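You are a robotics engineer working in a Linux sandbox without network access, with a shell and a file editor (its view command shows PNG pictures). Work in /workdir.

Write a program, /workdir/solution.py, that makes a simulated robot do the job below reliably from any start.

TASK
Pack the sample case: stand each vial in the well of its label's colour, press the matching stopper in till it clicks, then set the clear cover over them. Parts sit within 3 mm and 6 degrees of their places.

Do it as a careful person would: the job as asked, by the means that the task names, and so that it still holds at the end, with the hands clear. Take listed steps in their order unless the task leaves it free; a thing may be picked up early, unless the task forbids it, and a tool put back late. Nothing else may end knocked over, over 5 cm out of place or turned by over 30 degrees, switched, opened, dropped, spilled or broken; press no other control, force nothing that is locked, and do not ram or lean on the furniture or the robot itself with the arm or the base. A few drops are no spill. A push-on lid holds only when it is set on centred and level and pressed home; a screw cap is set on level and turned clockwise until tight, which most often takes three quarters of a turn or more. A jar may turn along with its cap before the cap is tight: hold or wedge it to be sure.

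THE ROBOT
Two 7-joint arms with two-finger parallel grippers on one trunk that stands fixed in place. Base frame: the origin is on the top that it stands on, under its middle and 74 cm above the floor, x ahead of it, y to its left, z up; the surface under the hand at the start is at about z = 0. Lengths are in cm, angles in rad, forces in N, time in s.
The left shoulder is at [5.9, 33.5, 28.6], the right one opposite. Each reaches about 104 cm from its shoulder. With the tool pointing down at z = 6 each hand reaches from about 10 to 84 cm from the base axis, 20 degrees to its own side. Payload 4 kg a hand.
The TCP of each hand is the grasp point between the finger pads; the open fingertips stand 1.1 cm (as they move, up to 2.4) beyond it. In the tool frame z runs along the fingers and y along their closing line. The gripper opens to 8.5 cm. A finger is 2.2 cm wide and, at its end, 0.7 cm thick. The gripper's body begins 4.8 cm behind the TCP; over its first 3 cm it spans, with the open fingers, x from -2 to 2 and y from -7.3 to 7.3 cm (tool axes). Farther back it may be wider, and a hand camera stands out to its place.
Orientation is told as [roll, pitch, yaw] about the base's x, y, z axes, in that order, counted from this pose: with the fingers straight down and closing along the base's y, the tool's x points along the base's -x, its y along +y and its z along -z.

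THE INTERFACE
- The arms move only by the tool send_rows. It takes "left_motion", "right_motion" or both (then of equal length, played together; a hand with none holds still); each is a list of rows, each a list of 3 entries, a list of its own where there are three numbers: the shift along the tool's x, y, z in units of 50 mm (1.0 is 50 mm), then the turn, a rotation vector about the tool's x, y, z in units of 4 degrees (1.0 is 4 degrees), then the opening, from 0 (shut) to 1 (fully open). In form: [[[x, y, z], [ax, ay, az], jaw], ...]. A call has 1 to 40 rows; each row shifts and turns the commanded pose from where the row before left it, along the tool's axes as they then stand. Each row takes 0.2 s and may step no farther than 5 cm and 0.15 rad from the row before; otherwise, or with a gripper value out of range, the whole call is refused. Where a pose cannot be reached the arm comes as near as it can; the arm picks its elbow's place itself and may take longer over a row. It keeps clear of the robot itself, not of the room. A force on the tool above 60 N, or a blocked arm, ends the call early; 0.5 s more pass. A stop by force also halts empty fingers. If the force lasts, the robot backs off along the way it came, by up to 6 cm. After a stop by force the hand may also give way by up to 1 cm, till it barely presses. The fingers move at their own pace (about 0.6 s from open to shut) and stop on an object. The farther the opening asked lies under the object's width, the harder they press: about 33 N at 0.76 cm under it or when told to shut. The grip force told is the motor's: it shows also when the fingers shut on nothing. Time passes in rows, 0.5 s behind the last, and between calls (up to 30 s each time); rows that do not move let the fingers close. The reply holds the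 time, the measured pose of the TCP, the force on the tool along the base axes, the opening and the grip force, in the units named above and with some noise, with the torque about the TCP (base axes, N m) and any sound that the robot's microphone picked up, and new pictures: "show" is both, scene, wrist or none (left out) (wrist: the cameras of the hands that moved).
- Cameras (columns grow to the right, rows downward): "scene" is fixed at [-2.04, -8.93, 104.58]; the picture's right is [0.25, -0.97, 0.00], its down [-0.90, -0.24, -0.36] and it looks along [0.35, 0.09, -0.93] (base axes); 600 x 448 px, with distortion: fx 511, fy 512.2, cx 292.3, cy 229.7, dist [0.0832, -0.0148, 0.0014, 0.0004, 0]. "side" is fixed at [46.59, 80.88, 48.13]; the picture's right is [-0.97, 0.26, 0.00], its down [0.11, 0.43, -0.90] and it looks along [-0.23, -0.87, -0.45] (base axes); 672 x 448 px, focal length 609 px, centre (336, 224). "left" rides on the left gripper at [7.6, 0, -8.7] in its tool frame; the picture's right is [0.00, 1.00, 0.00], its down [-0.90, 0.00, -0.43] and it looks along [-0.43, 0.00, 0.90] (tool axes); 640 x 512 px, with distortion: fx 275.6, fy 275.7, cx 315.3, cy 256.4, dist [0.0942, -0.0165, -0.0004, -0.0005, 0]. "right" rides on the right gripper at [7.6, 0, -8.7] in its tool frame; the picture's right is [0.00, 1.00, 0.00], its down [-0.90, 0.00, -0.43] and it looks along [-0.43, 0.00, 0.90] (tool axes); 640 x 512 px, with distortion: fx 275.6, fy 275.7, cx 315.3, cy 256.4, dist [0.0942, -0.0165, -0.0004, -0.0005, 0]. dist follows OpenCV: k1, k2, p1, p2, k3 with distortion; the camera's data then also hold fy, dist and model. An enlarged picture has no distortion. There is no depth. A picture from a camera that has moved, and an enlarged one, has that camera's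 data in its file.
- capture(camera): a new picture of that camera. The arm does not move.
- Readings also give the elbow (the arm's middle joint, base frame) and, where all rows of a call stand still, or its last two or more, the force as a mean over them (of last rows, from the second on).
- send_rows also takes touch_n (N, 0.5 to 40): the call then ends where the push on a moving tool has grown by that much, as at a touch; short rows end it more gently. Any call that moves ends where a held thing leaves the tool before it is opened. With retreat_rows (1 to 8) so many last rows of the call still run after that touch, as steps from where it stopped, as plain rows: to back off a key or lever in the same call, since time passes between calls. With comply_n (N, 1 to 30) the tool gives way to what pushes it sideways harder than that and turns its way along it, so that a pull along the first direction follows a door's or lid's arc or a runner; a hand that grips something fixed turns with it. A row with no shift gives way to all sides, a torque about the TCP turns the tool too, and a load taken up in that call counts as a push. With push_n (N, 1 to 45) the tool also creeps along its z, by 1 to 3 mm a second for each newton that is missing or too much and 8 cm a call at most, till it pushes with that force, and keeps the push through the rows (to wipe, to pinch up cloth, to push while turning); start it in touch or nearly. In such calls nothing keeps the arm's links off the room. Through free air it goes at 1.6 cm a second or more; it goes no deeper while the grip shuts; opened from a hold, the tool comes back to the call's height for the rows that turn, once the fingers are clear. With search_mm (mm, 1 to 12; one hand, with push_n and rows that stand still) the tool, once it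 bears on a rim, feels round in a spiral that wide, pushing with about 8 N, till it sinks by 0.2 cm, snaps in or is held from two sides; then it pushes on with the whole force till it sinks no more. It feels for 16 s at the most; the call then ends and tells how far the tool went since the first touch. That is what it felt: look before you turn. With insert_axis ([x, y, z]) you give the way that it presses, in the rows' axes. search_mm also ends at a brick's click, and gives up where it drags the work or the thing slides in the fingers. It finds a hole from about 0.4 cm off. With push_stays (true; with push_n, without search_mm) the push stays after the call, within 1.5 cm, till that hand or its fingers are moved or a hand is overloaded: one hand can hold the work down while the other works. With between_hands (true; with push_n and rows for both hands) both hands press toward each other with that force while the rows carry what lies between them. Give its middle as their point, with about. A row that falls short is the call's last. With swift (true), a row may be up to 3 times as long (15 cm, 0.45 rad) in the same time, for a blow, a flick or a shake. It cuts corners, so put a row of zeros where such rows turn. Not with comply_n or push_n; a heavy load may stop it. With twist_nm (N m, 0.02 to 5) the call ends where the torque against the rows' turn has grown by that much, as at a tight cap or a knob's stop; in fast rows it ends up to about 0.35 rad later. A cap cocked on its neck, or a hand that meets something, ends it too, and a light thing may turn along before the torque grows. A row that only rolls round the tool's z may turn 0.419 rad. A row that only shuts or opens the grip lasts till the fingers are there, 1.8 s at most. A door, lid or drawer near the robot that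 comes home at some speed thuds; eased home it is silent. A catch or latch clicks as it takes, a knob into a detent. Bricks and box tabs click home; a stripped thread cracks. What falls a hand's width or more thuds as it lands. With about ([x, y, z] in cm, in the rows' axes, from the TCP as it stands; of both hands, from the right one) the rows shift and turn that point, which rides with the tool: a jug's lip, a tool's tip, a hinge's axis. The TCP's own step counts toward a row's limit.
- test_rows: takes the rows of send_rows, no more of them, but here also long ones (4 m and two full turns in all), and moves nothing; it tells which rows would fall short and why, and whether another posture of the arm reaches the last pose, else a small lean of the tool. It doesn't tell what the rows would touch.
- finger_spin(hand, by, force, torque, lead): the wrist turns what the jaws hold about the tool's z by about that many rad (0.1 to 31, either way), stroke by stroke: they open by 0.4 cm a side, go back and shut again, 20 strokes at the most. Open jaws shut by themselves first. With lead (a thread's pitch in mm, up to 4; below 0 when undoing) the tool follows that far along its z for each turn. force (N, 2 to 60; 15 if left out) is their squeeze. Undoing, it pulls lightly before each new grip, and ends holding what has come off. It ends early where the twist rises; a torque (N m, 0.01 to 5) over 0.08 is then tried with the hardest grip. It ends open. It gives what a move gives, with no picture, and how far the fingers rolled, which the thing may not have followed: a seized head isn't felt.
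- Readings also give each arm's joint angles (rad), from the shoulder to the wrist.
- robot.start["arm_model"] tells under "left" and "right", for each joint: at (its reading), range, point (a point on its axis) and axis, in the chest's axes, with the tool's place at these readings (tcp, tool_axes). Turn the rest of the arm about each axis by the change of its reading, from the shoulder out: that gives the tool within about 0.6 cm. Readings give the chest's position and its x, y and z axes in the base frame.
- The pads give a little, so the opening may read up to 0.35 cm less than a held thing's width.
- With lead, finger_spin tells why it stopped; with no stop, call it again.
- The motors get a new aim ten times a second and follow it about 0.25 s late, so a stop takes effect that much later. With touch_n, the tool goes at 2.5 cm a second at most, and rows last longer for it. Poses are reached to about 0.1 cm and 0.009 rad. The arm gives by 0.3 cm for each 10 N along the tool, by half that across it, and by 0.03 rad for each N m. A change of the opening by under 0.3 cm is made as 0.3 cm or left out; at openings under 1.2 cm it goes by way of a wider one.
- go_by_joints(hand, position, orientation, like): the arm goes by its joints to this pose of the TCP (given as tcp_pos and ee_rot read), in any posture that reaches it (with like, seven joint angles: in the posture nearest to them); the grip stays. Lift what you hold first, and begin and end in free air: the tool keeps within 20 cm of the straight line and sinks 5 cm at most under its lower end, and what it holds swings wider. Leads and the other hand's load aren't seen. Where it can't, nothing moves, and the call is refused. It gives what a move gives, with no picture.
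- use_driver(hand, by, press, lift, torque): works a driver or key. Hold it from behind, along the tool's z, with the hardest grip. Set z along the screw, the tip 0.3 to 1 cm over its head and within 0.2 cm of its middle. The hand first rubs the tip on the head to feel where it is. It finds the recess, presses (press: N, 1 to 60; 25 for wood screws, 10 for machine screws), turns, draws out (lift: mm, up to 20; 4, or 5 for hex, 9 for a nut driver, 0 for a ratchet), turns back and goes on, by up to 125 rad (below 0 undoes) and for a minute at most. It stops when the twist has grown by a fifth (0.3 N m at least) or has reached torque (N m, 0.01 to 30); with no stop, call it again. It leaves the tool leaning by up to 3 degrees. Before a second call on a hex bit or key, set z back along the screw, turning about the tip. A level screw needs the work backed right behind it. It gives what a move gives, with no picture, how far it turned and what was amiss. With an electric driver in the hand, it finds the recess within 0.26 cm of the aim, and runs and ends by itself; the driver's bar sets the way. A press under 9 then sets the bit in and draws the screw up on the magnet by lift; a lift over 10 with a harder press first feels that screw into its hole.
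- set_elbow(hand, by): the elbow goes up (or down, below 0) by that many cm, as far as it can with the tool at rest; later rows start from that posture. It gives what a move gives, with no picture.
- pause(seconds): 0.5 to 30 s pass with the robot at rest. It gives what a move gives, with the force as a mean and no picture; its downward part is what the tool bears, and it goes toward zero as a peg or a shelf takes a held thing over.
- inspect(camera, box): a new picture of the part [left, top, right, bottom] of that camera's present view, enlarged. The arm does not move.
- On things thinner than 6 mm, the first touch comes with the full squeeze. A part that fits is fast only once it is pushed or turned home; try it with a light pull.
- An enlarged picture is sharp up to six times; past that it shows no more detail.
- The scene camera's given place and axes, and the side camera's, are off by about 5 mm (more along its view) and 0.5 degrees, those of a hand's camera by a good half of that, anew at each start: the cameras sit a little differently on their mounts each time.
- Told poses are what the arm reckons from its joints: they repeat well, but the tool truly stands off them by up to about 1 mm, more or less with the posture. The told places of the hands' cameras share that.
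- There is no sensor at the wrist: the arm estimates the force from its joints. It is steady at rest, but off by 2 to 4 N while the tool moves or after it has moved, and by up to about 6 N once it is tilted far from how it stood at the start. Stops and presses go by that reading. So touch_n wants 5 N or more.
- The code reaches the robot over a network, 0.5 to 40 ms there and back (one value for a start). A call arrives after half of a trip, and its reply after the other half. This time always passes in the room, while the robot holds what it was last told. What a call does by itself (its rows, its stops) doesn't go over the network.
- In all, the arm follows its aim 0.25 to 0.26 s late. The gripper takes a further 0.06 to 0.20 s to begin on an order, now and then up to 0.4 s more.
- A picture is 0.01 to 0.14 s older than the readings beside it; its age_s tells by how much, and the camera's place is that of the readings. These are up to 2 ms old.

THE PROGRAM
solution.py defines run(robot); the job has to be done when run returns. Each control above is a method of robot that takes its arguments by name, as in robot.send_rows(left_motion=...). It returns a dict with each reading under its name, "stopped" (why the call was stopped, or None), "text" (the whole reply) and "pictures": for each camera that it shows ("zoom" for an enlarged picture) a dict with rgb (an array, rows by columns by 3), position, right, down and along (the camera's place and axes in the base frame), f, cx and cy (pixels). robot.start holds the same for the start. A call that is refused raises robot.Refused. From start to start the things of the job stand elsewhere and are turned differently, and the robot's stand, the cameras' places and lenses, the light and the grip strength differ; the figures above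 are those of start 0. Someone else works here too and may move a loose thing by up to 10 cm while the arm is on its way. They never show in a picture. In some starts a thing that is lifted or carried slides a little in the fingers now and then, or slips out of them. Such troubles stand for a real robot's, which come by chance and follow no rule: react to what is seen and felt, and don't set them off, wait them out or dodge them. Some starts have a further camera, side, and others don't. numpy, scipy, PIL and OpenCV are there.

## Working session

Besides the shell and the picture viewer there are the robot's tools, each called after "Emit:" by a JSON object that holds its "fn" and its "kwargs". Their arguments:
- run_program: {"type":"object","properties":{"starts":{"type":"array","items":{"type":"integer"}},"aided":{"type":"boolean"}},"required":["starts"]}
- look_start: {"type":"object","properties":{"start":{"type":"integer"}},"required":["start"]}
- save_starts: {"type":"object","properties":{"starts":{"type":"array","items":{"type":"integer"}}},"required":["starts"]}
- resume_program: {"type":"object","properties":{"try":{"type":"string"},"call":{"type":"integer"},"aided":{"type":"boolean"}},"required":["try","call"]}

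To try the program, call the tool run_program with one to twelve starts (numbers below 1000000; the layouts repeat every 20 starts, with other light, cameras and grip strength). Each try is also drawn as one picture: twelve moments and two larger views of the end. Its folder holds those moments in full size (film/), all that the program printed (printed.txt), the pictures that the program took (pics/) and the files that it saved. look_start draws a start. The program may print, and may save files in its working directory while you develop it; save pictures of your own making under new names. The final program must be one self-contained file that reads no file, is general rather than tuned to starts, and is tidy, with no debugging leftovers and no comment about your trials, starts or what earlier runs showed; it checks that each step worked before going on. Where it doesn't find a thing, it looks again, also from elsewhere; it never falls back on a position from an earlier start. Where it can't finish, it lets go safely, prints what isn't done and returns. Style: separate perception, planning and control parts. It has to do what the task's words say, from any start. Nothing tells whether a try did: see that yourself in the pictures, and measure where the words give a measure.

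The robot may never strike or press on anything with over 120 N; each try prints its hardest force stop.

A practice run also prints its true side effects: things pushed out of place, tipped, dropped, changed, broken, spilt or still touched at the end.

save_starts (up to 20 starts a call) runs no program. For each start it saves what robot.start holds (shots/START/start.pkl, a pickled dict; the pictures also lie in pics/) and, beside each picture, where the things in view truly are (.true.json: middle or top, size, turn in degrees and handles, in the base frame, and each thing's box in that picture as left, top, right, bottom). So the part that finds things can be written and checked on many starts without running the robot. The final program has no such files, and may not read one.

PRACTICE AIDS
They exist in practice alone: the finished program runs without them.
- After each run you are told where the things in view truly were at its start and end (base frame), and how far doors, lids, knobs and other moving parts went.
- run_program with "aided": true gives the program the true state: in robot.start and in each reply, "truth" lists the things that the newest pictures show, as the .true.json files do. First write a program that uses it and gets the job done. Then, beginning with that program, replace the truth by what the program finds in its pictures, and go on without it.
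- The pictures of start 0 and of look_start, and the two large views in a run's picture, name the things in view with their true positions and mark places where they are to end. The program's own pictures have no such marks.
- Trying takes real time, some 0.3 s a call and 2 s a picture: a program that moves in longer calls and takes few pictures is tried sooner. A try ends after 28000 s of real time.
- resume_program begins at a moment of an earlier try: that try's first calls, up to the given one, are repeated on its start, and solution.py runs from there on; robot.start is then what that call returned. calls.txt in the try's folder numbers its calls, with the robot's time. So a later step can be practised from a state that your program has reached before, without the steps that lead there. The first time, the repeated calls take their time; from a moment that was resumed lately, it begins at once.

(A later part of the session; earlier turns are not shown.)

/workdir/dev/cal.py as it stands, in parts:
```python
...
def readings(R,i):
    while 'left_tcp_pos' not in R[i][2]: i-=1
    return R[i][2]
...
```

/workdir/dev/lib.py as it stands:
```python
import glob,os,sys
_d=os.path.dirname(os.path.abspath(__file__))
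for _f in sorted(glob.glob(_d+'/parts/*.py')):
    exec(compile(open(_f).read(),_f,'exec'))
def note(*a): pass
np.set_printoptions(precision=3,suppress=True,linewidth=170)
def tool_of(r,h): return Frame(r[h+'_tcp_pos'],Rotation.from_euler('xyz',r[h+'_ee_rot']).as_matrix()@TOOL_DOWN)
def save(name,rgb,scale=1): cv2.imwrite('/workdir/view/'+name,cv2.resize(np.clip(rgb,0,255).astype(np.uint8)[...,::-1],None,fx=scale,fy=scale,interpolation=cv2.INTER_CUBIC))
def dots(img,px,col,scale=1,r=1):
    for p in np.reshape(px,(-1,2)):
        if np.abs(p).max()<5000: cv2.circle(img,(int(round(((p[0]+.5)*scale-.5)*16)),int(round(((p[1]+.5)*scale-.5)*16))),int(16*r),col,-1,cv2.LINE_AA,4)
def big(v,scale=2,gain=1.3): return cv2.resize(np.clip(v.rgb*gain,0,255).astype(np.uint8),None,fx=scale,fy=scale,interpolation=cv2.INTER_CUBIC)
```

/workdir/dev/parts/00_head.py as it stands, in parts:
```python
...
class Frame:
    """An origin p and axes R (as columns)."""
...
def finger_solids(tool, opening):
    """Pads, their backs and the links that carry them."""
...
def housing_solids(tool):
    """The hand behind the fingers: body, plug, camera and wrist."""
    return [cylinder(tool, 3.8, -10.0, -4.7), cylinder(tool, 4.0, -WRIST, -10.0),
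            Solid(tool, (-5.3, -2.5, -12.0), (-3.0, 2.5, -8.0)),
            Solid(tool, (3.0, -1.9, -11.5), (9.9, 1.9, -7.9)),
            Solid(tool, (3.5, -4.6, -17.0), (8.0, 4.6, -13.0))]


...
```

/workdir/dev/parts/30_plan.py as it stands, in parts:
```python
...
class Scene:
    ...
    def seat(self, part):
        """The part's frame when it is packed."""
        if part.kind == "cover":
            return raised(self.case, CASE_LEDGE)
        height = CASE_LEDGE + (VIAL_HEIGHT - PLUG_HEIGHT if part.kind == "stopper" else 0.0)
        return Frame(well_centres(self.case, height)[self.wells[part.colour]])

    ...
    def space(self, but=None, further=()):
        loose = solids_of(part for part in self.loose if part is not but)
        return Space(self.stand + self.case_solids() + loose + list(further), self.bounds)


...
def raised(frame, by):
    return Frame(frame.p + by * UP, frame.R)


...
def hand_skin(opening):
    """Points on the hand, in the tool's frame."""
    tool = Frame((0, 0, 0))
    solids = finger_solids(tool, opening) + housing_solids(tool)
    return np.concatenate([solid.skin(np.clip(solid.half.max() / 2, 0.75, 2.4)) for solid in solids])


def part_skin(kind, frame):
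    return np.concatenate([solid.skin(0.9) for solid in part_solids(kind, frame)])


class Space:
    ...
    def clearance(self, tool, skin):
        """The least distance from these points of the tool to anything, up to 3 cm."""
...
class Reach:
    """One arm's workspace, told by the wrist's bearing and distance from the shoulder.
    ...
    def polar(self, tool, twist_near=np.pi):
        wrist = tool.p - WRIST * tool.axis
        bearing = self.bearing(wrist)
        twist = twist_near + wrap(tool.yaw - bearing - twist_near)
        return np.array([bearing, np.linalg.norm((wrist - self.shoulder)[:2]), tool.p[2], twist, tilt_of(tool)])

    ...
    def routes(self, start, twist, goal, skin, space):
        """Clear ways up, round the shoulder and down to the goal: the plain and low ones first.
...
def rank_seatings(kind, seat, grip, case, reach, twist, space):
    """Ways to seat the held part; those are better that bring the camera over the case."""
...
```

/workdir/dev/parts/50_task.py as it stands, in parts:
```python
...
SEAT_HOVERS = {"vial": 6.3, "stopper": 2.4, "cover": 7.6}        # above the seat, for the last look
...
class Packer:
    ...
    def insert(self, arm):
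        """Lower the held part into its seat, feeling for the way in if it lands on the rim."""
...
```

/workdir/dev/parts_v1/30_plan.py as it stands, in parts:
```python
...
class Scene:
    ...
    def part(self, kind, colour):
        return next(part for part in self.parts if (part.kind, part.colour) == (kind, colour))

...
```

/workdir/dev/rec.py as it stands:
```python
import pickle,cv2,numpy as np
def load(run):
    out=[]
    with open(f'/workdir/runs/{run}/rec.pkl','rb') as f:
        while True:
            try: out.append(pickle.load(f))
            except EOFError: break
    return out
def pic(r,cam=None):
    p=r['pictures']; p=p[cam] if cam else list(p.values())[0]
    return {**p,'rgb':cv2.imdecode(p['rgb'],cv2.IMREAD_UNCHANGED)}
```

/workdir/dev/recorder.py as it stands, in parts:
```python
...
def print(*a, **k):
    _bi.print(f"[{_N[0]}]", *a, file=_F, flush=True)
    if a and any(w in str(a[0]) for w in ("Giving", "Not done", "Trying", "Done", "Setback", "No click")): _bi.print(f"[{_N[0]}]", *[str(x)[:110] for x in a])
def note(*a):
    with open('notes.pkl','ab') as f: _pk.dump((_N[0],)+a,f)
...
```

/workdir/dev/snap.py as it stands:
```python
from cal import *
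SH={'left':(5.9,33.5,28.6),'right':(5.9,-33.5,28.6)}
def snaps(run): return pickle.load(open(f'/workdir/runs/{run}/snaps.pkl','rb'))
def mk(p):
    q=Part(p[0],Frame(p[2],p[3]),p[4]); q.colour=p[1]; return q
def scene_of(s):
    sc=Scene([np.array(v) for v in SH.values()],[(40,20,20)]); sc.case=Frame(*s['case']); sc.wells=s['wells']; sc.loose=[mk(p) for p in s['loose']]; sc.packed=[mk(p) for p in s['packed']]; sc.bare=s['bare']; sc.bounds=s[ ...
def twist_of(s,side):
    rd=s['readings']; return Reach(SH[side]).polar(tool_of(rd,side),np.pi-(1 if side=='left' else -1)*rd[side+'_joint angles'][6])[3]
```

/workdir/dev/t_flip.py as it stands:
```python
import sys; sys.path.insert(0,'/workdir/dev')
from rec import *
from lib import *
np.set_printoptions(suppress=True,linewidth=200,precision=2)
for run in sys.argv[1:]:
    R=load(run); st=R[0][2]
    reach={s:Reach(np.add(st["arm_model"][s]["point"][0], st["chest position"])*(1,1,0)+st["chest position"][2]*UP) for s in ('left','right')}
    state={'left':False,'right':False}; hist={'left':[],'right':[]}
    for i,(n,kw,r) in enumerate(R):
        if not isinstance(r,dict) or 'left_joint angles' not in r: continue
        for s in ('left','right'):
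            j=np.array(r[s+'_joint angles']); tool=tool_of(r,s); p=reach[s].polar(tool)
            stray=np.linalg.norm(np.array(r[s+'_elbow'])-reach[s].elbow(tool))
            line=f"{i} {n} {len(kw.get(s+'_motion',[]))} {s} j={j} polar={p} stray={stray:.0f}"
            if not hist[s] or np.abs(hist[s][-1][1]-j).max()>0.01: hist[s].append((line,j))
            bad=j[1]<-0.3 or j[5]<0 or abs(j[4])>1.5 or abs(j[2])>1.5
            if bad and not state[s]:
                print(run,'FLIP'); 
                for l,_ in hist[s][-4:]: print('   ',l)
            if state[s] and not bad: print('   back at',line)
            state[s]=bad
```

Emit:
{"fn": "run_program", "kwargs": {"starts": [42,49,55,56,58,41], "aided": true}}

```text
start 42: the program ran to its end; ended at 713 s after 488 calls; force stops 0; side effects: none; picture: runs/015_start42/film.png
truly, at the start (base frame, cm): sample case middle [31.2, -4.1, 1.6], turned -61.0 degrees; black vial middle [45.0, 25.7, 3.2], turned -126.0 degrees; yellow vial middle [39.0, 25.2, 3.2], turned -27.0 degrees; green vial middle [37.2, 13.6, 3.2], turned -68.0 degrees; red vial middle [33.7, 32.1, 3.2], turned -100.0 degrees; purple vial middle [37.8, 18.8, 3.2], turned -41.0 degrees; orange vial middle [48.6, 21.2, 3.2], turned 102.0 degrees; white vial middle [47.7, 31.0, 3.2], turned 39.0 degrees; blue vial middle [32.8, 14.9, 3.2], turned -96.0 degrees; case cover middle [42.5, -32.5, 5.0], turned -90.0 degrees; black stopper middle [28.7, -37.2, 1.4], turned 77.0 degrees; yellow stopper middle [34.9, -43.8, 1.4], turned 178.0 degrees; green stopper middle [33.5, -21.0, 1.4], turned 11.0 degrees; red stopper middle [32.7, -29.7, 1.4], turned -90.0 degrees; purple stopper middle [17.3, -23.5, 1.0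], turned 26.0 degrees; orange stopper middle [9.2, -40.7, 1.0], turned -111.0 degrees
truly, at the end (base frame, cm): sample case middle [31.2, -4.1, 1.6], turned -61.0 degrees; black vial middle [30.0, 3.1, 4.0], turned 57.0 degrees; yellow vial middle [32.2, -0.9, 4.0], turned -147.0 degrees; green vial middle [34.4, -5.0, 4.0], turned -88.0 degrees; red vial middle [36.6, -9.1, 4.0], turned -160.0 degrees; purple vial middle [25.9, 0.8, 4.0], turned -111.0 degrees; orange vial middle [28.1, -3.1, 4.0], turned 41.0 degrees; white vial middle [30.3, -7.3, 4.0], turned 69.0 degrees; blue vial middle [32.5, -11.3, 4.0], turned -35.0 degrees; case cover middle [42.5, -32.5, 5.0], turned -90.0 degrees; black stopper middle [30.0, 3.1, 6.9], turned 17.0 degrees; yellow stopper middle [32.2, -0.9, 6.9], turned -15.0 degrees; green stopper middle [34.4, -5.0, 6.9], turned 142.0 degrees; red stopper middle [36.6, -9.1, 6.9], turned 0.0 degrees; purple stopper middle [25.9, 0.8, 6.9], turned 86.0 degrees; orange stopper middle [1.0, -46.8, 1.3], turned 169.0 degrees
[105] Setback: the left arm was stopped on its way (practice drop of black vial).
[305] Setback: the right arm was stopped on its way (practice drop of yellow stopper).
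[468] Setback: the right arm was stopped on its way (practice drop of orange stopper).
[488] Not done: orange stopper, clear cover.
real 1201 calls 488

start 49: the program ran to its end; ended at 1221 s after 790 calls; force stops 0; side effects: none; picture: runs/015_start49/film.png
truly, at the start (base frame, cm): sample case middle [32.3, -17.0, 1.6], turned 179.0 degrees; black vial middle [44.6, 7.4, 3.2], turned 68.0 degrees; yellow vial middle [37.9, 17.0, 3.2], turned -113.0 degrees; green vial middle [31.7, 3.2, 3.2], turned 179.0 degrees; red vial middle [29.8, 11.1, 3.2], turned -152.0 degrees; purple vial middle [27.3, -1.4, 3.2], turned 33.0 degrees; orange vial middle [45.5, 15.4, 3.2], turned 7.0 degrees; white vial middle [45.6, 20.0, 3.2], turned -9.0 degrees; blue vial middle [35.9, 12.7, 3.2], turned -2.0 degrees; case cover middle [40.9, -48.2, 5.0], turned -89.0 degrees; black stopper middle [7.0, -54.4, 1.0], turned -61.0 degrees; yellow stopper middle [32.3, -57.0, 1.4], turned -73.0 degrees; green stopper middle [30.3, -36.6, 1.4], turned -177.0 degrees; red stopper middle [31.1, -45.5, 1.4], turned -89.0 degrees; purple stopper middle [23.6, -57.7, 1.4], turned 69.0 degrees; white stopper middle [19.9, -35.2, 1.0], turned -116.0 degrees
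truly, at the end (base frame, cm): sample case middle [32.3, -17.0, 1.6], turned 179.0 degrees; black vial middle [39.1, -19.4, 4.0], turned -37.0 degrees; yellow vial middle [34.6, -19.3, 4.0], turned -143.0 degrees; green vial middle [30.0, -19.2, 4.0], turned 168.0 degrees; red vial middle [25.4, -19.1, 4.0], turned -32.0 degrees; purple vial middle [39.3, -14.8, 4.0], turned -37.0 degrees; orange vial middle [34.7, -14.7, 4.0], turned -43.0 degrees; white vial middle [30.0, -14.6, 4.0], turned 14.0 degrees; blue vial middle [25.5, -14.5, 4.0], turned -62.0 degrees; case cover middle [31.6, -38.3, 5.0], turned -13.0 degrees; black stopper middle [39.1, -19.4, 6.9], turned -157.0 degrees; yellow stopper middle [34.6, -19.3, 6.9], turned 6.0 degrees; green stopper middle [30.0, -19.2, 6.9], turned 64.0 degrees; red stopper middle [25.4, -19.1, 6.9], turned 92.0 degrees; purple stopper middle [39.3, -14.8, 6.9], turned -1.0 degrees; orange stopper middle [34.7, -14.7, 6.9], turned -46.0 degrees
[71] Setback: the left arm was stopped on its way (practice drop of purple vial).
[269] Setback: the right arm was stopped on its way (practice drop of green stopper).
[359] Setback: the right arm was stopped on its way (practice drop of purple stopper).
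[541] Setback: the right arm was stopped on its way.
[646] Setback: the right arm was stopped on its way (practice drop of clear cover).
[790] Not done: clear cover.
real 2073 calls 790

start 55: the program ran to its end; ended at 926 s after 558 calls; force stops 0; side effects: none; picture: runs/015_start55/film.png
truly, at the start (base frame, cm): sample case middle [22.8, 6.5, 1.6], turned 149.0 degrees; black vial middle [34.5, 23.7, 3.2], turned 100.0 degrees; yellow vial middle [29.2, 22.4, 3.2], turned 51.0 degrees; green vial middle [39.9, 44.1, 3.2], turned 164.0 degrees; red vial middle [25.2, 34.3, 3.2], turned -32.0 degrees; purple vial middle [33.7, 40.5, 3.2], turned 105.0 degrees; orange vial middle [39.0, 33.0, 3.2], turned 54.0 degrees; white vial middle [39.4, 22.8, 3.2], turned 129.0 degrees; blue vial middle [30.4, 30.3, 3.2], turned 78.0 degrees; case cover middle [32.5, -22.5, 5.0], turned -90.0 degrees; black stopper middle [2.8, -11.0, 1.0], turned -49.0 degrees; yellow stopper middle [22.7, -30.9, 1.4], turned -90.0 degrees; green stopper middle [41.6, -15.6, 1.0], turned -10.0 degrees; red stopper middle [22.7, -19.7, 1.4], turned -90.0 degrees; purple stopper middle [13.9, -25.9, 1.4], turned 155.0 degrees; orange stopper middle [5.7, -24.3, 1.0], turned -36.0 degrees
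truly, at the end (base frame, cm): sample case middle [22.8, 6.5, 1.6], turned 149.0 degrees; black vial middle [63.7, 14.7, 1.2], turned 0.0 degrees; yellow vial middle [23.6, 3.4, 4.0], turned 21.0 degrees; green vial middle [19.7, 5.8, 4.0], turned -177.0 degrees; red vial middle [15.7, 8.1, 4.0], turned -31.0 degrees; purple vial middle [29.9, 4.9, 4.0], turned -35.0 degrees; orange vial middle [26.0, 7.4, 4.0], turned -116.0 degrees; white vial middle [22.1, 9.6, 4.0], turned 109.0 degrees; blue vial middle [18.1, 12.1, 4.0], turned 79.0 degrees; case cover middle [32.5, -22.5, 5.0], turned -90.0 degrees; black stopper middle [2.8, -11.0, 1.0], turned -49.0 degrees; yellow stopper middle [23.6, 3.4, 6.9], turned -177.0 degrees; green stopper middle [19.7, 5.8, 6.9], turned 41.0 degrees; red stopper middle [15.7, 8.1, 6.9], turned 9.0 degrees; purple stopper middle [29.9, 4.9, 6.9], turned -26.0 degrees; orange stopper middle [26.0, 7.4, 6.9], turned 58.0 degrees
[164] Setback: the left arm was stopped on its way (practice drop of black vial).
[383] Setback: the left arm was stopped on its way (practice drop of yellow stopper).
[526] Setback: the right arm was stopped on its way (practice drop of orange stopper).
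[558] Not done: black vial, black stopper, clear cover.
real 1594 calls 558

start 56: the program ran to its end; ended at 917 s after 598 calls; force stops 0; side effects: none; picture: runs/015_start56/film.png
truly, at the start (base frame, cm): sample case middle [23.7, 6.3, 1.6], turned 172.0 degrees; black vial middle [35.9, 32.7, 3.2], turned 3.0 degrees; yellow vial middle [43.3, 29.7, 3.2], turned -123.0 degrees; green vial middle [43.6, 24.2, 3.2], turned -134.0 degrees; red vial middle [27.9, 38.6, 3.2], turned 50.0 degrees; purple vial middle [42.9, 42.8, 3.2], turned -23.0 degrees; orange vial middle [43.1, 38.5, 3.2], turned -10.0 degrees; white vial middle [32.4, 21.1, 3.2], turned -141.0 degrees; blue vial middle [33.5, 27.3, 3.2], turned 135.0 degrees; case cover middle [40.7, -24.8, 5.0], turned -83.0 degrees; black stopper middle [24.4, -35.1, 1.4], turned 129.0 degrees; yellow stopper middle [30.4, -23.8, 1.4], turned -160.0 degrees; green stopper middle [30.0, -16.2, 1.4], turned -4.0 degrees; red stopper middle [36.9, -10.5, 1.0], turned -170.0 degrees; purple stopper middle [11.7, -26.2, 1.0], turned 98.0 degrees; orange stopper middle [13.5, -16.1, 1.0], turned -57.0 degrees
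truly, at the end (base frame, cm): sample case middle [23.6, 6.3, 1.6], turned 172.0 degrees; black vial middle [30.1, 3.1, 4.0], turned 172.0 degrees; yellow vial middle [25.6, 3.8, 4.0], turned 154.0 degrees; green vial middle [21.1, 4.3, 4.0], turned -114.0 degrees; red vial middle [16.5, 5.1, 4.0], turned 51.0 degrees; purple vial middle [30.8, 7.6, 4.0], turned 117.0 degrees; orange vial middle [26.3, 8.2, 4.0], turned -130.0 degrees; white vial middle [21.7, 9.0, 4.0], turned 169.0 degrees; blue vial middle [17.1, 9.5, 4.0], turned 75.0 degrees; case cover middle [23.6, 6.4, 5.8], turned -8.0 degrees; black stopper middle [30.1, 3.1, 6.9], turned -31.0 degrees; yellow stopper middle [25.6, 3.8, 6.9], turned -5.0 degrees; green stopper middle [21.1, 4.3, 6.9], turned 25.0 degrees; red stopper middle [16.5, 5.1, 6.9], turned 157.0 degrees; purple stopper middle [30.8, 7.6, 6.9], turned -83.0 degrees; orange stopper middle [26.3, 8.2, 6.9], turned -27.0 degrees
[141] Setback: the left arm was stopped on its way (practice drop of yellow vial).
[247] Setback: the right arm was stopped on its way (practice drop of red stopper).
[433] Setback: the left arm was stopped on its way (practice drop of yellow stopper).
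[570] Setback: the right arm was stopped on its way (practice drop of clear cover).
[598] Done: the case is packed and covered.
real 1574 calls 598

start 58: the program ran to its end; ended at 838 s after 617 calls; force stops 0; side effects: none; picture: runs/015_start58/film.png
truly, at the start (base frame, cm): sample case middle [32.9, -10.4, 1.6], turned 151.0 degrees; black vial middle [28.6, 28.7, 3.2], turned -85.0 degrees; yellow vial middle [40.0, 7.3, 3.2], turned -29.0 degrees; green vial middle [30.7, 5.5, 3.2], turned -100.0 degrees; red vial middle [32.0, 19.6, 3.2], turned 165.0 degrees; purple vial middle [43.2, 19.3, 3.2], turned -176.0 degrees; orange vial middle [37.9, 24.8, 3.2], turned -155.0 degrees; white vial middle [33.7, 12.4, 3.2], turned -74.0 degrees; blue vial middle [45.7, 27.5, 3.2], turned 16.0 degrees; case cover middle [38.0, -37.3, 5.0], turned -91.0 degrees; yellow stopper middle [28.1, -45.6, 1.4], turned -91.0 degrees; green stopper middle [28.4, -28.8, 1.4], turned -91.0 degrees; red stopper middle [29.2, -39.8, 1.4], turned 28.0 degrees; purple stopper middle [19.9, -28.1, 1.4], turned -2.0 degrees; orange stopper middle [20.8, -36.8, 1.4], turned -65.0 degrees; white stopper middle [7.6, -24.1, 1.0], turned 5.0 degrees
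truly, at the end (base frame, cm): sample case middle [33.0, -10.4, 1.6], turned 151.0 degrees; black vial middle [37.9, -15.7, 4.0], turned 164.0 degrees; yellow vial middle [33.9, -13.5, 4.0], turned -49.0 degrees; green vial middle [29.9, -11.4, 4.0], turned -57.0 degrees; red vial middle [25.8, -9.2, 4.0], turned -124.0 degrees; purple vial middle [40.1, -11.8, 4.0], turned 105.0 degrees; orange vial middle [36.1, -9.6, 4.0], turned 116.0 degrees; white vial middle [32.1, -7.3, 4.0], turned -114.0 degrees; blue vial middle [28.1, -5.1, 4.0], turned -83.0 degrees; case cover middle [33.0, -10.4, 5.8], turned -29.0 degrees; black stopper middle [37.9, -15.7, 6.9], turned 35.0 degrees; yellow stopper middle [33.9, -13.5, 6.9], turned 138.0 degrees; green stopper middle [29.9, -11.4, 6.9], turned 59.0 degrees; red stopper middle [25.8, -9.2, 6.9], turned 78.0 degrees; purple stopper middle [40.1, -11.8, 6.9], turned -102.0 degrees; orange stopper middle [36.1, -9.6, 6.9], turned -39.0 degrees
[71] Setback: the left arm was stopped on its way (practice drop of green vial).
[109] Setback: the left arm found no way.
[348] Setback: the left arm was stopped on its way (practice drop of orange stopper).
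[414] Setback: the right arm was stopped on its way (practice drop of black stopper).
[528] Setback: the left arm found no way.
[617] Done: the case is packed and covered.
real 1494 calls 617

start 41: the program ran to its end; ended at 1030 s after 705 calls; force stops 0; side effects: none; picture: runs/015_start41/film.png
truly, at the start (base frame, cm): sample case middle [30.3, -12.7, 1.6], turned 29.0 degrees; black vial middle [42.7, 5.9, 3.2], turned 64.0 degrees; yellow vial middle [36.5, 10.3, 3.2], turned 25.0 degrees; green vial middle [48.9, 5.4, 3.2], turned 69.0 degrees; red vial middle [38.3, 23.9, 3.2], turned -83.0 degrees; purple vial middle [44.5, 17.2, 3.2], turned 121.0 degrees; orange vial middle [38.1, 3.4, 3.2], turned 41.0 degrees; white vial middle [50.7, 17.7, 3.2], turned 162.0 degrees; blue vial middle [38.2, 18.1, 3.2], turned 103.0 degrees; case cover middle [44.1, -42.7, 5.0], turned -85.0 degrees; black stopper middle [12.0, -41.6, 1.0], turned -165.0 degrees; yellow stopper middle [34.9, -55.0, 1.4], turned 80.0 degrees; green stopper middle [32.0, -33.9, 1.4], turned -21.0 degrees; red stopper middle [35.1, -28.4, 1.0], turned 14.0 degrees; purple stopper middle [28.8, -29.4, 1.0], turned 171.0 degrees; orange stopper middle [20.7, -55.5, 1.0], turned -156.0 degrees
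truly, at the end (base frame, cm): sample case middle [30.3, -12.7, 1.6], turned 29.0 degrees; black vial middle [23.2, -14.0, 4.0], turned 84.0 degrees; yellow vial middle [27.2, -11.7, 4.0], turned 74.0 degrees; green vial middle [31.0, 6.1, 3.2], turned 10.0 degrees; red vial middle [35.3, -7.3, 4.0], turned -123.0 degrees; purple vial middle [25.4, -18.0, 4.0], turned 71.0 degrees; orange vial middle [29.4, -15.8, 4.0], turned -45.0 degrees; white vial middle [33.5, -13.6, 4.0], turned 32.0 degrees; blue vial middle [37.5, -11.3, 4.0], turned -97.0 degrees; case cover middle [44.1, -42.7, 5.0], turned -85.0 degrees; black stopper middle [23.2, -14.0, 6.9], turned -105.0 degrees; yellow stopper middle [27.2, -11.7, 6.9], turned -144.0 degrees; green stopper middle [32.0, -33.9, 1.4], turned -21.0 degrees; red stopper middle [35.3, -7.3, 6.9], turned -56.0 degrees; purple stopper middle [25.4, -18.0, 6.9], turned -159.0 degrees; orange stopper middle [29.4, -15.8, 6.9], turned 109.0 degrees
[61] Setback: the left arm was stopped on its way (practice drop of orange vial).
[149] Setback: the left arm found no way.
[207] Setback: the left arm found no way.
[233] Setback: the left arm found no way.
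[262] Setback: the left arm found no way.
[291] Setback: the left arm found no way.
[320] Setback: the left arm found no way.
[350] Setback: the left arm found no way.
[382] Setback: the left arm found no way.
[411] Setback: the left arm found no way.
[517] Setback: the right arm was stopped on its way (practice drop of yellow stopper).
[615] Setback: the right arm was stopped on its way (practice drop of orange stopper).
[705] Not done: green vial, green stopper, clear cover.
real 1694 calls 705
```

```bash
cd /workdir && sed -n '/^\[13[0-9]\]/,/^\[21[0-9]\]/p' runs/015_start41/log.txt | cut -c1-190 | head -70; python3 dev/t_flip.py 015_start41 015_start58 015_start49 015_start42 015_start55 015_start56 | grep -A5 FLIP | cut -c1-140 | head -60
```

```text
[130]   locate [38.25 23.85  0.26] 0.85 2
[131]   grasp left [38.25 23.85  5.66] 1.92 0.0 3.0 0.05
[133]   grip 2.35 (array([ 0.06, -0.01, -0.16, -0.  ]), 0.77)
[137]   grip 2.35 (array([ 0.01, -0.02,  0.01,  0.  ]), 0.75)
[137]   case [ 30.24 -12.77   0.  ] 0.5025 0.78
[138]   touch [ 0.03 -0.07  0.02] [0.7, 0.5, -0.3]
[141]   case [ 30.24 -12.75   0.  ] 0.5031 0.77
[141]   seated (0.38, array([ 0.01, -0.07, -0.03]))
[141] green vial 195.6 0.05
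[144]   locate [48.92  5.28  0.27] 0.9 1
[146]   locate [48.92  5.27  0.3 ] 0.9 2
[147]   grasp left [48.92  5.27  5.7 ] 1.75 0.0 3.0 0.03
[149]   grip 2.4 (array([ 0.04, -0.01, -0.12,  0.  ]), 0.77)
[149] Setback: the left arm found no way.
[152]   set down [31.   6.1  5.7] 1.57 0.0 24 0.42 [-0.01 -0.    1.  ]
[158]   stray [31.1  6.1  2.9] [-0.   -0.01  1.  ] 0.78
[167]   examine 3 (array([31.06,  6.11,  3.14]), array([-0., -0.,  1.])) 13.9
[167] found vial [('green', 0.2), ('black', 27.6)]
[167] purple vial 230.0 0.08
[170]   locate [44.51 17.08  0.3 ] 0.89 1
[172]   locate [44.49 17.07  0.27] 0.86 2
[173]   grasp left [44.49 17.07  5.67] -2.62 0.0 3.0 0.08
[175]   grip 2.4 (array([ 0.02,  0.04, -0.14, -0.01]), 0.79)
[179]   grip 2.4 (array([0.08, 0.02, 0.01, 0.  ]), 0.72)
[179]   case [ 30.29 -12.8    0.  ] 0.5034 0.76
[180]   touch [-0.01 -0.03 -0.02] [0.6, 0.3, 0.3]
[183]   case [ 30.29 -12.81   0.  ] 0.503 0.74
[183]   seated (0.74, array([ 0.  ,  0.07, -0.  ]))
[183] white vial 251.2 0.04
[186]   locate [50.74 17.62  0.3 ] 0.76 1
[188]   locate [50.73 17.62  0.31] 0.76 2
[189]   grasp left [50.73 17.62  5.71] -2.62 0.0 3.0 0.05
[191]   grip 2.4 (array([ 0.04,  0.06, -0.06, -0.  ]), 0.78)
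[195]   grip 2.4 (array([ 0.05, -0.03, -0.07, -0.  ]), 0.65)
[195]   case [ 30.26 -12.76   0.  ] 0.5022 0.9
[196]   touch [-0.02 -0.03  0.02] [1.1, -0.1, -0.6]
[199]   case [ 30.28 -12.76   0.  ] 0.5028 0.76
[199]   seated (0.57, array([ 0.1 ,  0.14, -0.01]))
[199] green vial 273.2 0.03
[202]   locate [31.06  6.09  0.32] 0.85 1
[204]   locate [31.03  6.09  0.36] 0.9 2
[205]   grasp left [31.03  6.09  5.76] 1.75 0.0 3.0 -0.03
[207]   grip 2.4 (array([ 0.03,  0.01, -0.04,  0.  ]), 0.83)
[207] Setback: the left arm found no way.
[210]   set down [31.1  6.   5.7] 2.09 -0.0 24 0.39 [-0. -0.  1.]
015_start41 FLIP
    551 send_rows 8 right j=[ 0.72  0.91 -0.3   1.56 -0.37  0.55  1.5 ] polar=[ 0.91 52.45  3.33  4.33  0.46] stray=7
    553 send_rows 5 right j=[ 0.73  0.82 -0.29  1.54 -0.35  0.64  1.45] polar=[ 0.91 52.51  8.38  4.33  0.46] stray=6
    555 send_rows 26 right j=[ 0.06  0.18  0.37  1.76 -0.07  1.22  0.99] polar=[-0.25 37.16 27.94  4.04 -0.  ] stray=2
    575 send_rows 29 right j=[ 1.02  0.7  -0.06  2.27  0.1  -0.78  0.02] polar=[ 1.07 32.31 11.78  3.26  0.95] stray=2
   back at 582 send_rows 34 right j=[ 0.88  1.19  0.07  0.83 -0.52  1.58 -0.71] polar=[ 0.85 67.41  5.43  2.29 -0.62] stray=0
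015_start58 FLIP
    0 start 0 right j=[ 2.13 -0.51  1.32  1.7   0.5   1.58  2.3 ] polar=[ 0.22 32.81 35.17  6.06 -0.  ] stray=20
   back at 5 go_by_joints 0 right j=[ 0.39  0.04  0.18  1.68 -0.01  1.43  2.94] polar=[ 0.22 32.87 35.18  6.06  0.  ] stray=0
015_start58 FLIP
    432 send_rows 11 right j=[-0.47  0.44 -0.19  2.4   0.19  0.94 -0.04] polar=[-0.32 26.96 11.69  3.31 -0.62] stray=3
    434 send_rows 13 right j=[-0.45  0.66 -0.17  2.44  0.28  0.69 -0.15] polar=[-0.32 26.92  5.64  3.3  -0.62] stray=4
    436 send_rows 7 right j=[-0.43  0.76 -0.13  2.44  0.31  0.59 -0.17] polar=[-0.33 27.03  2.68  3.31 -0.62] stray=4
    439 send_rows 34 right j=[ 1.34  1.    0.48  2.46  0.23 -1.24 -0.41] polar=[ 0.99 26.3   4.57  3.21  0.94] stray=12
   back at 445 send_rows 22 right j=[ 0.49  0.52 -0.71  1.76  0.4   1.    0.96] polar=[ 0.98 42.42 17.58  4.47  0.  ] stray=10
015_start58 FLIP
    459 send_rows 17 right j=[ 1.05  1.09  0.09  0.73 -0.06  1.77  0.07] polar=[ 1.02 67.8  12.18  3.17 -0.45] stray=0
    461 send_rows 13 right j=[ 1.06  1.15  0.09  0.8  -0.05  1.64  0.06] polar=[ 1.03 67.64  6.1   3.17 -0.45] stray=1
    463 send_rows 7 right j=[ 1.05  1.19  0.08  0.81 -0.06  1.59  0.06] polar=[ 1.03 67.71  3.21  3.17 -0.45] stray=0
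    466 send_rows 26 right j=[ 0.87  0.93 -0.13  2.44  0.02 -1.15  0.13] polar=[ 0.98 26.57  5.29  3.21  0.94] stray=4
   back at 471 send_rows 22 right j=[ 0.89  0.42 -0.13  1.78  0.07  0.95  1.26] polar=[ 0.98 42.47 17.63  4.47  0.  ] stray=2
015_start49 FLIP
    118 send_rows 19 left j=[0.92 0.96 0.01 1.18 0.12 1.61 0.18] polar=[-0.92 61.   10.21  2.93 -0.63] stray=0
    120 send_rows 9 left j=[0.92 1.02 0.01 1.2  0.12 1.53 0.18] polar=[-0.92 60.87  6.3   2.93 -0.62] stray=0
    122 send_rows 7 left j=[0.93 1.07 0.01 1.21 0.12 1.47 0.16] polar=[-0.92 60.77  3.15  2.93 -0.62] stray=0
    125 send_rows 31 left j=[ 0.75  0.81 -0.02  2.26 -0.27 -0.85  0.04] polar=[-0.77 32.65  7.62  3.39  0.92] stray=1
   back at 130 send_rows 24 left j=[ 0.83  0.47  0.33  1.58 -0.17  1.11 -0.6 ] polar=[-0.62 46.95 20.98  3.89 -0.  ] stray=4
015_start49 FLIP
    284 send_rows 21 right j=[ 0.    0.51 -0.15  2.17  0.34  1.09  0.13] polar=[ 0.12 34.3  12.34  3.57 -0.62] stray=3
    286 send_rows 13 right j=[ 0.02  0.67 -0.12  2.21  0.4   0.89  0.07] polar=[ 0.11 34.17  6.34  3.58 -0.62] stray=3
    288 send_rows 7 right j=[ 0.04  0.75 -0.09  2.21  0.43  0.8   0.03] polar=[ 0.11 34.15  3.22  3.58 -0.62] stray=3
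    291 send_rows 34 right j=[ 1.56  0.95  0.4   2.37 -0.02 -1.02 -0.41] polar=[ 1.26 29.3   4.89  2.93  0.94] stray=9
   back at 297 send_rows 32 right j=[-0.    0.18  0.29  1.75 -0.05  1.23  0.06] polar=[-0.24 37.12 28.25  3.14 -0.  ] stray=1
015_start49 FLIP
    378 send_rows 16 right j=[ 0.04  0.67 -0.1   1.68  0.04  1.25 -0.08] polar=[ 0.11 48.35 11.79  3.11 -0.45] stray=2
    380 send_rows 13 right j=[ 0.05  0.77 -0.09  1.73  0.05  1.09 -0.09] polar=[ 0.11 48.06  5.78  3.11 -0.45] stray=2
    382 send_rows 7 right j=[ 0.05  0.84 -0.09  1.73  0.05  1.03 -0.09] polar=[ 0.11 48.3   2.75  3.11 -0.45] stray=2
    385 send_rows 37 right j=[ 1.61  0.98  0.45  2.44 -0.44 -0.91 -0.55] polar=[ 1.27 26.78  4.72  2.39  0.94] stray=11
   back at 391 send_rows 21 right j=[ 1.03  0.4  -0.24  1.96  0.13  0.8   0.34] polar=[ 1.21 38.24 14.51  3.6   0.  ] stray=4
015_start49 FLIP
    406 send_rows 12 right j=[ 0.94  0.78  0.24  1.35 -0.28  1.27 -0.28] polar=[ 0.82 56.31 12.3   2.68 -0.25] stray=3
    408 send_rows 13 right j=[ 0.94  0.86  0.22  1.39 -0.29  1.14 -0.27] polar=[ 0.82 56.39  6.31  2.67 -0.24] stray=3
    410 send_rows 7 right j=[ 0.93  0.92  0.21  1.4  -0.3   1.1  -0.26] polar=[ 0.82 56.68  3.24  2.68 -0.26] stray=3
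    413 send_rows 34 right j=[ 1.31  0.87  0.1   2.41 -0.6  -0.94 -0.18] polar=[ 1.23 27.98  5.    2.43  0.89] stray=2
   back at 418 send_rows 22 right j=[ 1.09  0.39 -0.09  1.93  0.05  0.82  0.56] polar=[ 1.16 38.95 15.02  3.75  0.  ] stray=2
015_start49 FLIP
    596 send_rows 17 right j=[ 0.79  1.12  0.08  0.76 -0.07  1.89  0.03] polar=[ 0.76 67.83 12.28  3.13 -0.63] stray=0
    598 send_rows 13 right j=[ 0.8   1.19  0.11  0.81 -0.08  1.77  0.04] polar=[ 0.77 67.63  6.13  3.14 -0.62] stray=1
    600 send_rows 7 right j=[ 0.79  1.23  0.1   0.82 -0.09  1.71  0.04] polar=[ 0.76 67.57  3.14  3.13 -0.62] stray=1
    603 send_rows 32 right j=[ 1.16  0.91  0.11  2.36 -0.46 -1.   -0.16] polar=[ 1.07 29.21  5.01  2.59  0.94] stray=2
   back at 608 send_rows 30 right j=[ 0.88  0.47  0.33  1.59 -0.17  1.11 -0.59] polar=[ 0.66 46.81 20.93  2.4   0.  ] stray=4
015_start42 FLIP
    151 send_rows 14 right j=[ 1.01  1.03 -0.25  1.07  0.68  1.52  0.68] polar=[ 1.12 62.96  9.85  4.09 -0.62] stray=5
    153 send_rows 9 right j=[ 1.02  1.09 -0.24  1.08  0.69  1.46  0.65] polar=[ 1.12 63.07  5.75  4.09 -0.62] stray=4
    155 send_rows 7 right j=[ 1.02  1.15 -0.23  1.08  0.7   1.43  0.63] polar=[ 1.13 63.26  2.72  4.09 -0.63] stray=4
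    158 send_rows 36 right j=[ 1.18  0.83  0.27  2.33 -0.31 -0.86 -0.24] polar=[ 0.98 30.69  7.66  2.69  0.94] stray=6
   back at 163 send_rows 34 right j=[ 0.14  0.19  0.47  1.76 -0.09  1.22 -0.79] polar=[-0.24 37.03 27.92  2.24  0.  ] stray=3
015_start42 FLIP
    326 send_rows 13 left j=[ 1.14  1.   -0.34  1.12  0.59  1.13  1.26] polar=[-1.29 61.91  6.34  1.57 -0.25] stray=6
    328 send_rows 7 left j=[ 1.15  1.04 -0.32  1.15  0.61  1.07  1.23] polar=[-1.29 61.68  3.32  1.57 -0.25] stray=6
```

```bash
cd /workdir && (timeout 560 python3 dev/replay.py 015_start41 > /tmp/r41.txt 2>&1 &); timeout 560 python3 dev/replay.py 015_start58 2>&1 | tail -1; sleep 5; tail -1 /tmp/r41.txt; ls runs/015_*/snaps.pkl
```

```text
015_start58 29 617 618
runs/015_start58/snaps.pkl
```

```bash
cd /workdir/dev && cat /tmp/r41.txt; ls ../runs/015_*/snaps.pkl; cat > t_way.py <<'EOF'
from snap import *
run=sys.argv[1]; S=snaps(run); R=load(run)
for (n,tag),s in S.items():
    if tag=='set_down' and str(n) in sys.argv[2:]:
        sc=scene_of(s); side,p,grip=s['arm']; part=mk(p); re=Reach(SH[side]); tool=tool_of(s['readings'],side); tw=twist_of(s,side)
        other=tool_of(s['readings'],'left' if side=='right' else 'right')
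        sp=sc.space(further=finger_solids(other,8.5)+housing_solids(other)); skin=np.concatenate([hand_skin(2.4),part_skin(part.kind,grip)])
        rk=rank_seatings(part.kind,sc.seat(part),grip,sc.case,re,tw,sc.space()); print(n,part,re.polar(tool),len(rk),sc.seat(part).p)
        for c,pose in rk[:14]:
            g=raised(pose,SEAT_HOVERS[part.kind]); r=next(re.routes(tool,tw,g,skin,sp),None)
            print(round(c,2),re.polar(pose),round(sp.clearance(g,skin),2),r and len(r))
        print([ (x[0],x[2] if isinstance(x[2],str) else [k for k in x[2] if k!='pictures'][:3]) for x in R[n-3:n+1]])
EOF
grep -B3 "no way" ../runs/015_start58/log.txt | cut -c1-200; python3 - <<'EOF'
import pickle; 
import sys; sys.path.insert(0,'.')
EOF
```

```text
../runs/015_start58/snaps.pkl
[106]   locate [33.69 12.42  0.42] 0.74 2
[107]   grasp left [33.69 12.42  5.82] 1.75 0.0 3.0 -0.02
[109]   grip 2.41 (array([ 0.01, -0.03, -0.07, -0.  ]), 0.71)
[109] Setback: the left arm found no way.
--
[509]   locate [ 29.19 -39.79   0.38] 0.9 2
[510]   grasp left [ 28.42 -39.34   3.57] 2.62 0.45 1.39 0.02
[512]   grip 2.51 (array([-0.03,  0.02, -0.03,  0.01]), 0.78)
[528] Setback: the left arm found no way.
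```

```bash
cd /workdir/dev && python3 -c "
from snap import *
print([k for k in snaps('015_start58') if k[1]=='set_down'])"; python3 t_way.py 015_start58 109 528
```

```text
Traceback (most recent call last):
  File "<string>", line 3, in <module>
    print([k for k in snaps('015_start58') if k[1]=='set_down'])
                      ~~~~~^^^^^^^^^^^^^^^
  File "/workdir/dev/snap.py", line 3, in snaps
    def snaps(run): return pickle.load(open(f'/workdir/runs/{run}/snaps.pkl','rb'))
                           ~~~~~~~~~~~^^^^^^^^^^^^^^^^^^^^^^^^^^^^^^^^^^^^^^^^^^^^^
ModuleNotFoundError: No module named 'sol'
Traceback (most recent call last):
  File "/workdir/dev/t_way.py", line 2, in <module>
    run=sys.argv[1]; S=snaps(run); R=load(run)
                       ~~~~~^^^^^
  File "/workdir/dev/snap.py", line 3, in snaps
    def snaps(run): return pickle.load(open(f'/workdir/runs/{run}/snaps.pkl','rb'))
                           ~~~~~~~~~~~^^^^^^^^^^^^^^^^^^^^^^^^^^^^^^^^^^^^^^^^^^^^^
ModuleNotFoundError: No module named 'sol'
```

```bash
cd /workdir/dev && pkill -f replay.py; cat >> snap.py <<'EOF'
import types as _t
_m=_t.ModuleType('sol'); _m.Frame=Frame; sys.modules['sol']=_m
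_old_snaps=snaps
def snaps(run):
    f=f'/workdir/runs/{run}/notes.pkl'; out={}
    with open(f,'rb') as g:
        while g.peek(1):
            n=pickle.load(g)
            if n[1]=='snap':
                s=n[3]
                if s['arm']: s['arm']=s['arm'][:2]+(Frame(*s['arm'][2]),)
                out[(n[0],n[2])]=s
    return out or _old_snaps(run)
EOF
cat >> recorder.py <<'EOF'
def _snap(pk, tag, arm=None):
    P = lambda p: (p.kind, p.colour, p.frame.p, p.frame.R, p.evidence); sc = pk.scene
    note('snap', tag, dict(case=(sc.case.p, sc.case.R), wells=sc.wells, loose=[P(p) for p in sc.loose], packed=[P(p) for p in sc.packed], bare=sc.bare.copy(), bounds=sc.bounds,
        arm=arm and (arm.side, P(arm.load), (arm.grip.p, arm.grip.R)), readings={k: v for k, v in pk.rig.readings.items() if k != 'pictures'}))
def _wrapm(name, f):
    o = getattr(Packer, name)
    def w(s, *a): f(s, *a); return o(s, *a)
    setattr(Packer, name, w)
_wrapm('choose', lambda s, k: _snap(s, 'choose')); _wrapm('set_down', lambda s, a: _snap(s, 'set_down', a))
EOF
python3 t_way.py 015_start58 109 528
```

```text
109 white vial [-0.652 34.945  5.8    2.401 -0.005] 8 [32.089 -7.318  1.2  ]
2.08 [-0.998 48.749  6.516  3.969 -0.01 ] -0.9 17
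2.28 [-1.003 48.245  6.516  0.832 -0.01 ] -0.9 22
2.41 [-0.999 48.766  6.516  3.795 -0.01 ] -0.99 15
3.0 [-1.004 48.27   6.516  1.007 -0.01 ] -0.75 20
3.11 [-0.997 48.725  6.516  4.142 -0.01 ] -0.75 18
3.32 [-1.    48.775  6.516  3.621 -0.01 ] -0.88 14
3.83 [-1.004 48.301  6.516  1.183 -0.01 ] -0.93 19
4.09 [-0.996 48.694  6.516  4.316 -0.01 ] -0.93 19
[('capture', ['stopped', 'text', 'taken']), ('send_rows', ['stopped', 'text', 'clock']), ('send_rows', ['stopped', 'text', 'clock']), ('inspect', ['stopped', 'text', '3.59 times; it has an f, cx and cy of its own'])]
528 red stopper [-1.407 67.086  3.58   4.025  0.447] 8 [25.867 -9.128  5.9  ]
1.77 [-1.448 45.491  9.08   4.764  0.46 ] 1.6 15
1.82 [-1.44  48.012  9.08   4.931  0.46 ] 1.6 15
2.01 [-1.425 50.445  9.08   5.09   0.46 ] 1.6 15
2.03 [-1.445 42.949  9.08   4.587  0.46 ] 1.6 15
2.72 [-0.841 50.522  9.08   1.19   0.46 ] 1.6 31
3.56 [-1.432 40.466  9.08   4.399  0.46 ] 1.6 15
3.8 [-0.898 36.132  9.08   2.294  0.46 ] 1.6 17
3.82 [-0.826 48.093  9.08   1.349  0.46 ] 1.6 32
[('test_rows', ['stopped', 'text', 'left hand would fall short']), ('test_rows', ['stopped', 'text', 'left hand would fall short']), ('test_rows', ['stopped', 'text', 'left hand would fall short']), ('test_rows', ['stopped', 'text', 'left hand would fall short'])]
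```

```bash
cd /workdir/dev && python3 - <<'EOF'
from snap import *
S=snaps('015_start58'); s=S[(109,'set_down')]
for p in s['loose']+s['packed']: print(p[0],p[1],p[2].round(1),p[3][:,2].round(2))
print(s['arm'][2].p,s['arm'][2].R)
R=load('015_start58')
for i in range(513,529,3): print(i,R[i][2]['text'][:400])
print(s['readings']['right_tcp_pos'])
print(readings(R,512)['left_joint angles'])
EOF
sed -n '/^\[7[0-9]\]/,/^\[109\]/p' ../runs/015_start58/log.txt | cut -c1-170 | head -40
```

```text
stopper green [ 28.4 -28.8   0.2] [0. 0. 1.]
stopper purple [ 19.9 -28.2   0.4] [0. 0. 1.]
cover clear [ 38.1 -37.4   0.4] [0. 0. 1.]
stopper yellow [ 28.1 -45.6   0.5] [0. 0. 1.]
stopper red [ 29.2 -39.9   0.5] [0. 0. 1.]
stopper orange [ 21.  -36.9   0.5] [0. 0. 1.]
stopper black [  7.4 -42.6  -0. ] [0. 0. 1.]
stopper blue [ 27.4 -52.   -0.1] [0. 0. 1.]
stopper white [  9.9 -25.8   0.1] [0. 0. 1.]
stopper white [  7.6 -24.   -0. ] [0. 0. 1.]
vial orange [37.9 24.8  0.3] [0. 0. 1.]
vial black [28.6 28.7  0.3] [0. 0. 1.]
vial purple [43.2 19.2  0.3] [0. 0. 1.]
vial red [31.9 19.5  0.4] [0. 0. 1.]
vial blue [45.7 27.4  0.3] [0. 0. 1.]
vial green [30.7 -7.1  3.3] [0. 0. 1.]
vial yellow [ 33.9 -13.6   1.2] [0. 0. 1.]
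[ 0.097 -0.033  5.316] [[ 0.177 -0.984 -0.01 ]
 [-0.984 -0.177 -0.002]
 [ 0.     0.01  -1.   ]]
513 left hand would fall short: row 4 (row 4: the arm would meet the other arm; short by 1.6 cm and 0.0 rad; another posture of the arm reaches the last pose)
516 left hand would fall short: row 4 (row 4: the arm would meet the other arm; short by 1.6 cm and 0.0 rad; another posture of the arm reaches the last pose)
519 left hand would fall short: row 4 (row 4: the arm would meet the other arm; short by 1.6 cm and 0.0 rad; another posture of the arm reaches the last pose)
522 left hand would fall short: row 4 (row 4: the arm would meet the other arm; short by 1.6 cm and 0.0 rad; another posture of the arm reaches the last pose)
525 left hand would fall short: row 4 (row 4: the arm would meet the other arm; short by 1.6 cm and 0.0 rad; another posture of the arm reaches the last pose)
528 left hand would fall short: row 4 (row 4: the arm would meet the other arm; short by 1.6 cm and 0.0 rad; another posture of the arm reaches the last pose)
[41.96, -41.97, 27.88]
[1.562, 1.175, 0.436, 0.892, -0.068, 0.827, -0.88]
[70] DROP green vial [ 29.82 -11.18  15.65]
[71] Setback: the left arm was stopped on its way (practice drop of green vial).
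[75]   stray [30.7 -7.   5.9] [0.02 0.01 1.  ] 0.61
[83]   elbow left [0.696, 0.682, -0.663, 1.646, 0.487, 0.981, 0.93] [26.61, 16.71, 61.49] [27.18 -9.75 13.4 ]
[84]      -> left [0.862, 0.616, -0.382, 1.653, 0.274, 0.923, 1.112] [22.11, 15.1, 63.09] [27.18 -9.75 13.41]
[85]   examine 3 (array([30.7 , -7.05,  6.02]), array([-0.,  0.,  1.])) 10.7
[85] found vial [('green', 0.1), ('black', 25.4)]
[85] yellow vial 130.4 0.09
[88]   locate [40.02  7.35  0.35] 0.88 1
[90]   locate [40.04  7.36  0.33] 0.89 2
[91]   grasp left [40.04  7.36  5.73] 1.57 0.0 2.86 -0.03
[93]   grip 2.41 (array([ 0.07, -0.04, -0.12, -0.  ]), 0.82)
[97]   grip 2.41 (array([ 0.05, -0.03,  0.01,  0.  ]), 0.8)
[97]   case [ 32.97 -10.45   0.  ] -0.5103 0.88
[98]   touch [-0.01  0.    0.07] [-1.9, -1.0, 0.6]
[101]   case [ 32.97 -10.45   0.  ] -0.5102 0.95
[101]   seated (0.79, array([-0.03,  0.05, -0.01]))
[101] white vial 151.2 0.04
[104]   locate [33.68 12.44  0.39] 0.68 1
[106]   locate [33.69 12.42  0.42] 0.74 2
[107]   grasp left [33.69 12.42  5.82] 1.75 0.0 3.0 -0.02
[109]   grip 2.41 (array([ 0.01, -0.03, -0.07, -0.  ]), 0.71)
```

```bash
cd /workdir && grep -n "found\|stray\|examine\|DROP" runs/015_start41/log.txt | cut -c1-150 | head -40; python3 - <<'EOF'
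import sys; sys.path.insert(0,'dev')
from rec import *
R=load('015_start41')
for i in range(147,153): print(i,R[i][0],R[i][2]['text'][:200].replace('\n',' '))
EOF
```

```text
4:[13] found stopper [ 32.09 -33.98   0.31] -0.0 [('green', 0.1), ('red', 30.0)]
5:[13] found stopper [ 28.87 -29.44  -0.01] -0.0 [('purple', 0.1), ('blue', 27.2)]
6:[13] found stopper [ 17.44 -34.82  -0.02] -0.0 [('white', 0.0), ('red', 30.0)]
7:[18] found stopper [ 35.13 -28.54  -0.01] -0.0 [('red', 0.1), ('orange', 19.0)]
9:[22] found stopper [ 36.47 -49.19   0.31] -0.0 [('blue', 0.0), ('purple', 21.6)]
10:[22] found stopper [ 34.96 -55.19   0.22] -0.0 [('yellow', 0.0), ('orange', 24.2)]
11:[22] found stopper [ 20.74 -55.59  -0.08] -0.0 [('orange', 0.1), ('red', 18.1)]
12:[22] found stopper [ 12.08 -41.69  -0.06] -0.0 [('black', 0.0), ('red', 30.0)]
14:[25] found cover [ 44.19 -42.77   0.35] 1.658 []
18:[37] found vial [38.28  3.38  0.27] -0.0 [('orange', 0.0), ('red', 17.0)]
19:[37] found vial [36.74 10.44  0.18] -0.0 [('yellow', 0.1), ('orange', 19.8)]
20:[40] found vial [42.73  5.79  0.37] -0.0 [('black', 0.0), ('white', 27.5)]
24:[44] found vial [38.24 18.03  0.39] -0.0 [('blue', 0.1), ('white', 14.6)]
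25:[44] found vial [38.32 23.81  0.31] -0.0 [('red', 1.1), ('orange', 8.7)]
26:[44] found vial [48.89  5.22  0.37] -0.0 [('green', 0.0), ('black', 28.5)]
27:[44] found vial [44.51 17.02  0.37] -0.0 [('purple', 0.1), ('white', 12.9)]
30:[50] found vial [50.72 17.53  0.33] -0.0 [('white', 0.0), ('red', 30.0)]
36:[60] DROP orange vial [33.34 -9.72 15.75]
38:[65]   stray [ 33.3 -10.    5.9] [-0.   -0.02  1.  ] 0.58
41:[75]   examine 3 (array([ 33.26, -10.05,   5.89]), array([ 0., -0.,  1.])) 9.9
42:[75] found vial [('orange', 0.0), ('red', 15.1)]
88:[149] Setback: the left arm found no way.
90:[158]   stray [31.1  6.1  2.9] [-0.   -0.01  1.  ] 0.78
91:[167]   examine 3 (array([31.06,  6.11,  3.14]), array([-0., -0.,  1.])) 13.9
92:[167] found vial [('green', 0.2), ('black', 27.6)]
118:[207] Setback: the left arm found no way.
120:[216]   stray [31.1  6.1  2.9] [-0.01 -0.01  1.  ] 0.78
121:[225]   examine 3 (array([31.05,  6.05,  3.13]), array([-0.,  0.,  1.])) 13.9
122:[225] found vial [('green', 0.3), ('black', 22.6)]
128:[233] Setback: the left arm found no way.
130:[243]   stray [31.1  6.1  2.9] [ 0.   -0.01  1.  ] 0.77
131:[252]   examine 3 (array([31.03,  6.04,  3.11]), array([-0.,  0.,  1.])) 13.9
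132:[252] found vial [('green', 0.2), ('black', 25.7)]
140:[262] Setback: the left arm found no way.
142:[271]   stray [31.1  6.1  2.9] [-0.   -0.01  1.  ] 0.76
145:[281]   examine 3 (array([31.05,  6.05,  3.12]), array([-0., -0.,  1.])) 13.9
146:[281] found vial [('green', 0.2), ('black', 24.2)]
154:[291] Setback: the left arm found no way.
156:[300]   stray [31.   6.   2.9] [-0.   -0.01  1.  ] 0.78
159:[310]   examine 3 (array([30.94,  5.95,  3.11]), array([-0.,  0.,  1.])) 13.9
147 send_rows clock: 202.6 left_tcp_pos: [48.9, 5.33, 5.73] left_ee_rot: [0.005, 0.002, 1.752] left_force: [1.3, 0.2, 0.1] left_ft_torque: [0.03, 0.21, -0.03] left_opening: 3.56 left_grasp_force: 0.0 left_joint ang
148 send_rows clock: 204.1 left_tcp_pos: [48.9, 5.33, 5.73] left_ee_rot: [0.005, 0.002, 1.752] left_force: [1.2, 0.2, 0.2] left_mean force: [1.21, 0.23, 0.17] left_ft_torque: [0.04, 0.24, -0.03] left_opening: 2.4 l
149 inspect 3.59 times; it has an f, cx and cy of its own
150 test_rows every row is in reach
151 send_rows clock: 208.7 left_tcp_pos: [31.03, 6.17, 7.69] left_ee_rot: [-0.007, 0.002, 1.569] left_force: [0.1, -1.1, -0.2] left_mean force: [0.3, -1.28, -0.6] left_ft_torque: [0.23, 0.07, 0.08] left_opening: 2.
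152 send_rows clock: 210.5 left_tcp_pos: [30.96, 6.14, 5.74] left_ee_rot: [-0.006, 0.002, 1.569] left_force: [0.2, 0.8, 0.2] left_ft_torque: [-0.02, 0.08, 0.0] left_opening: 2.4 left_grasp_force: 26.3 left_joint an
```

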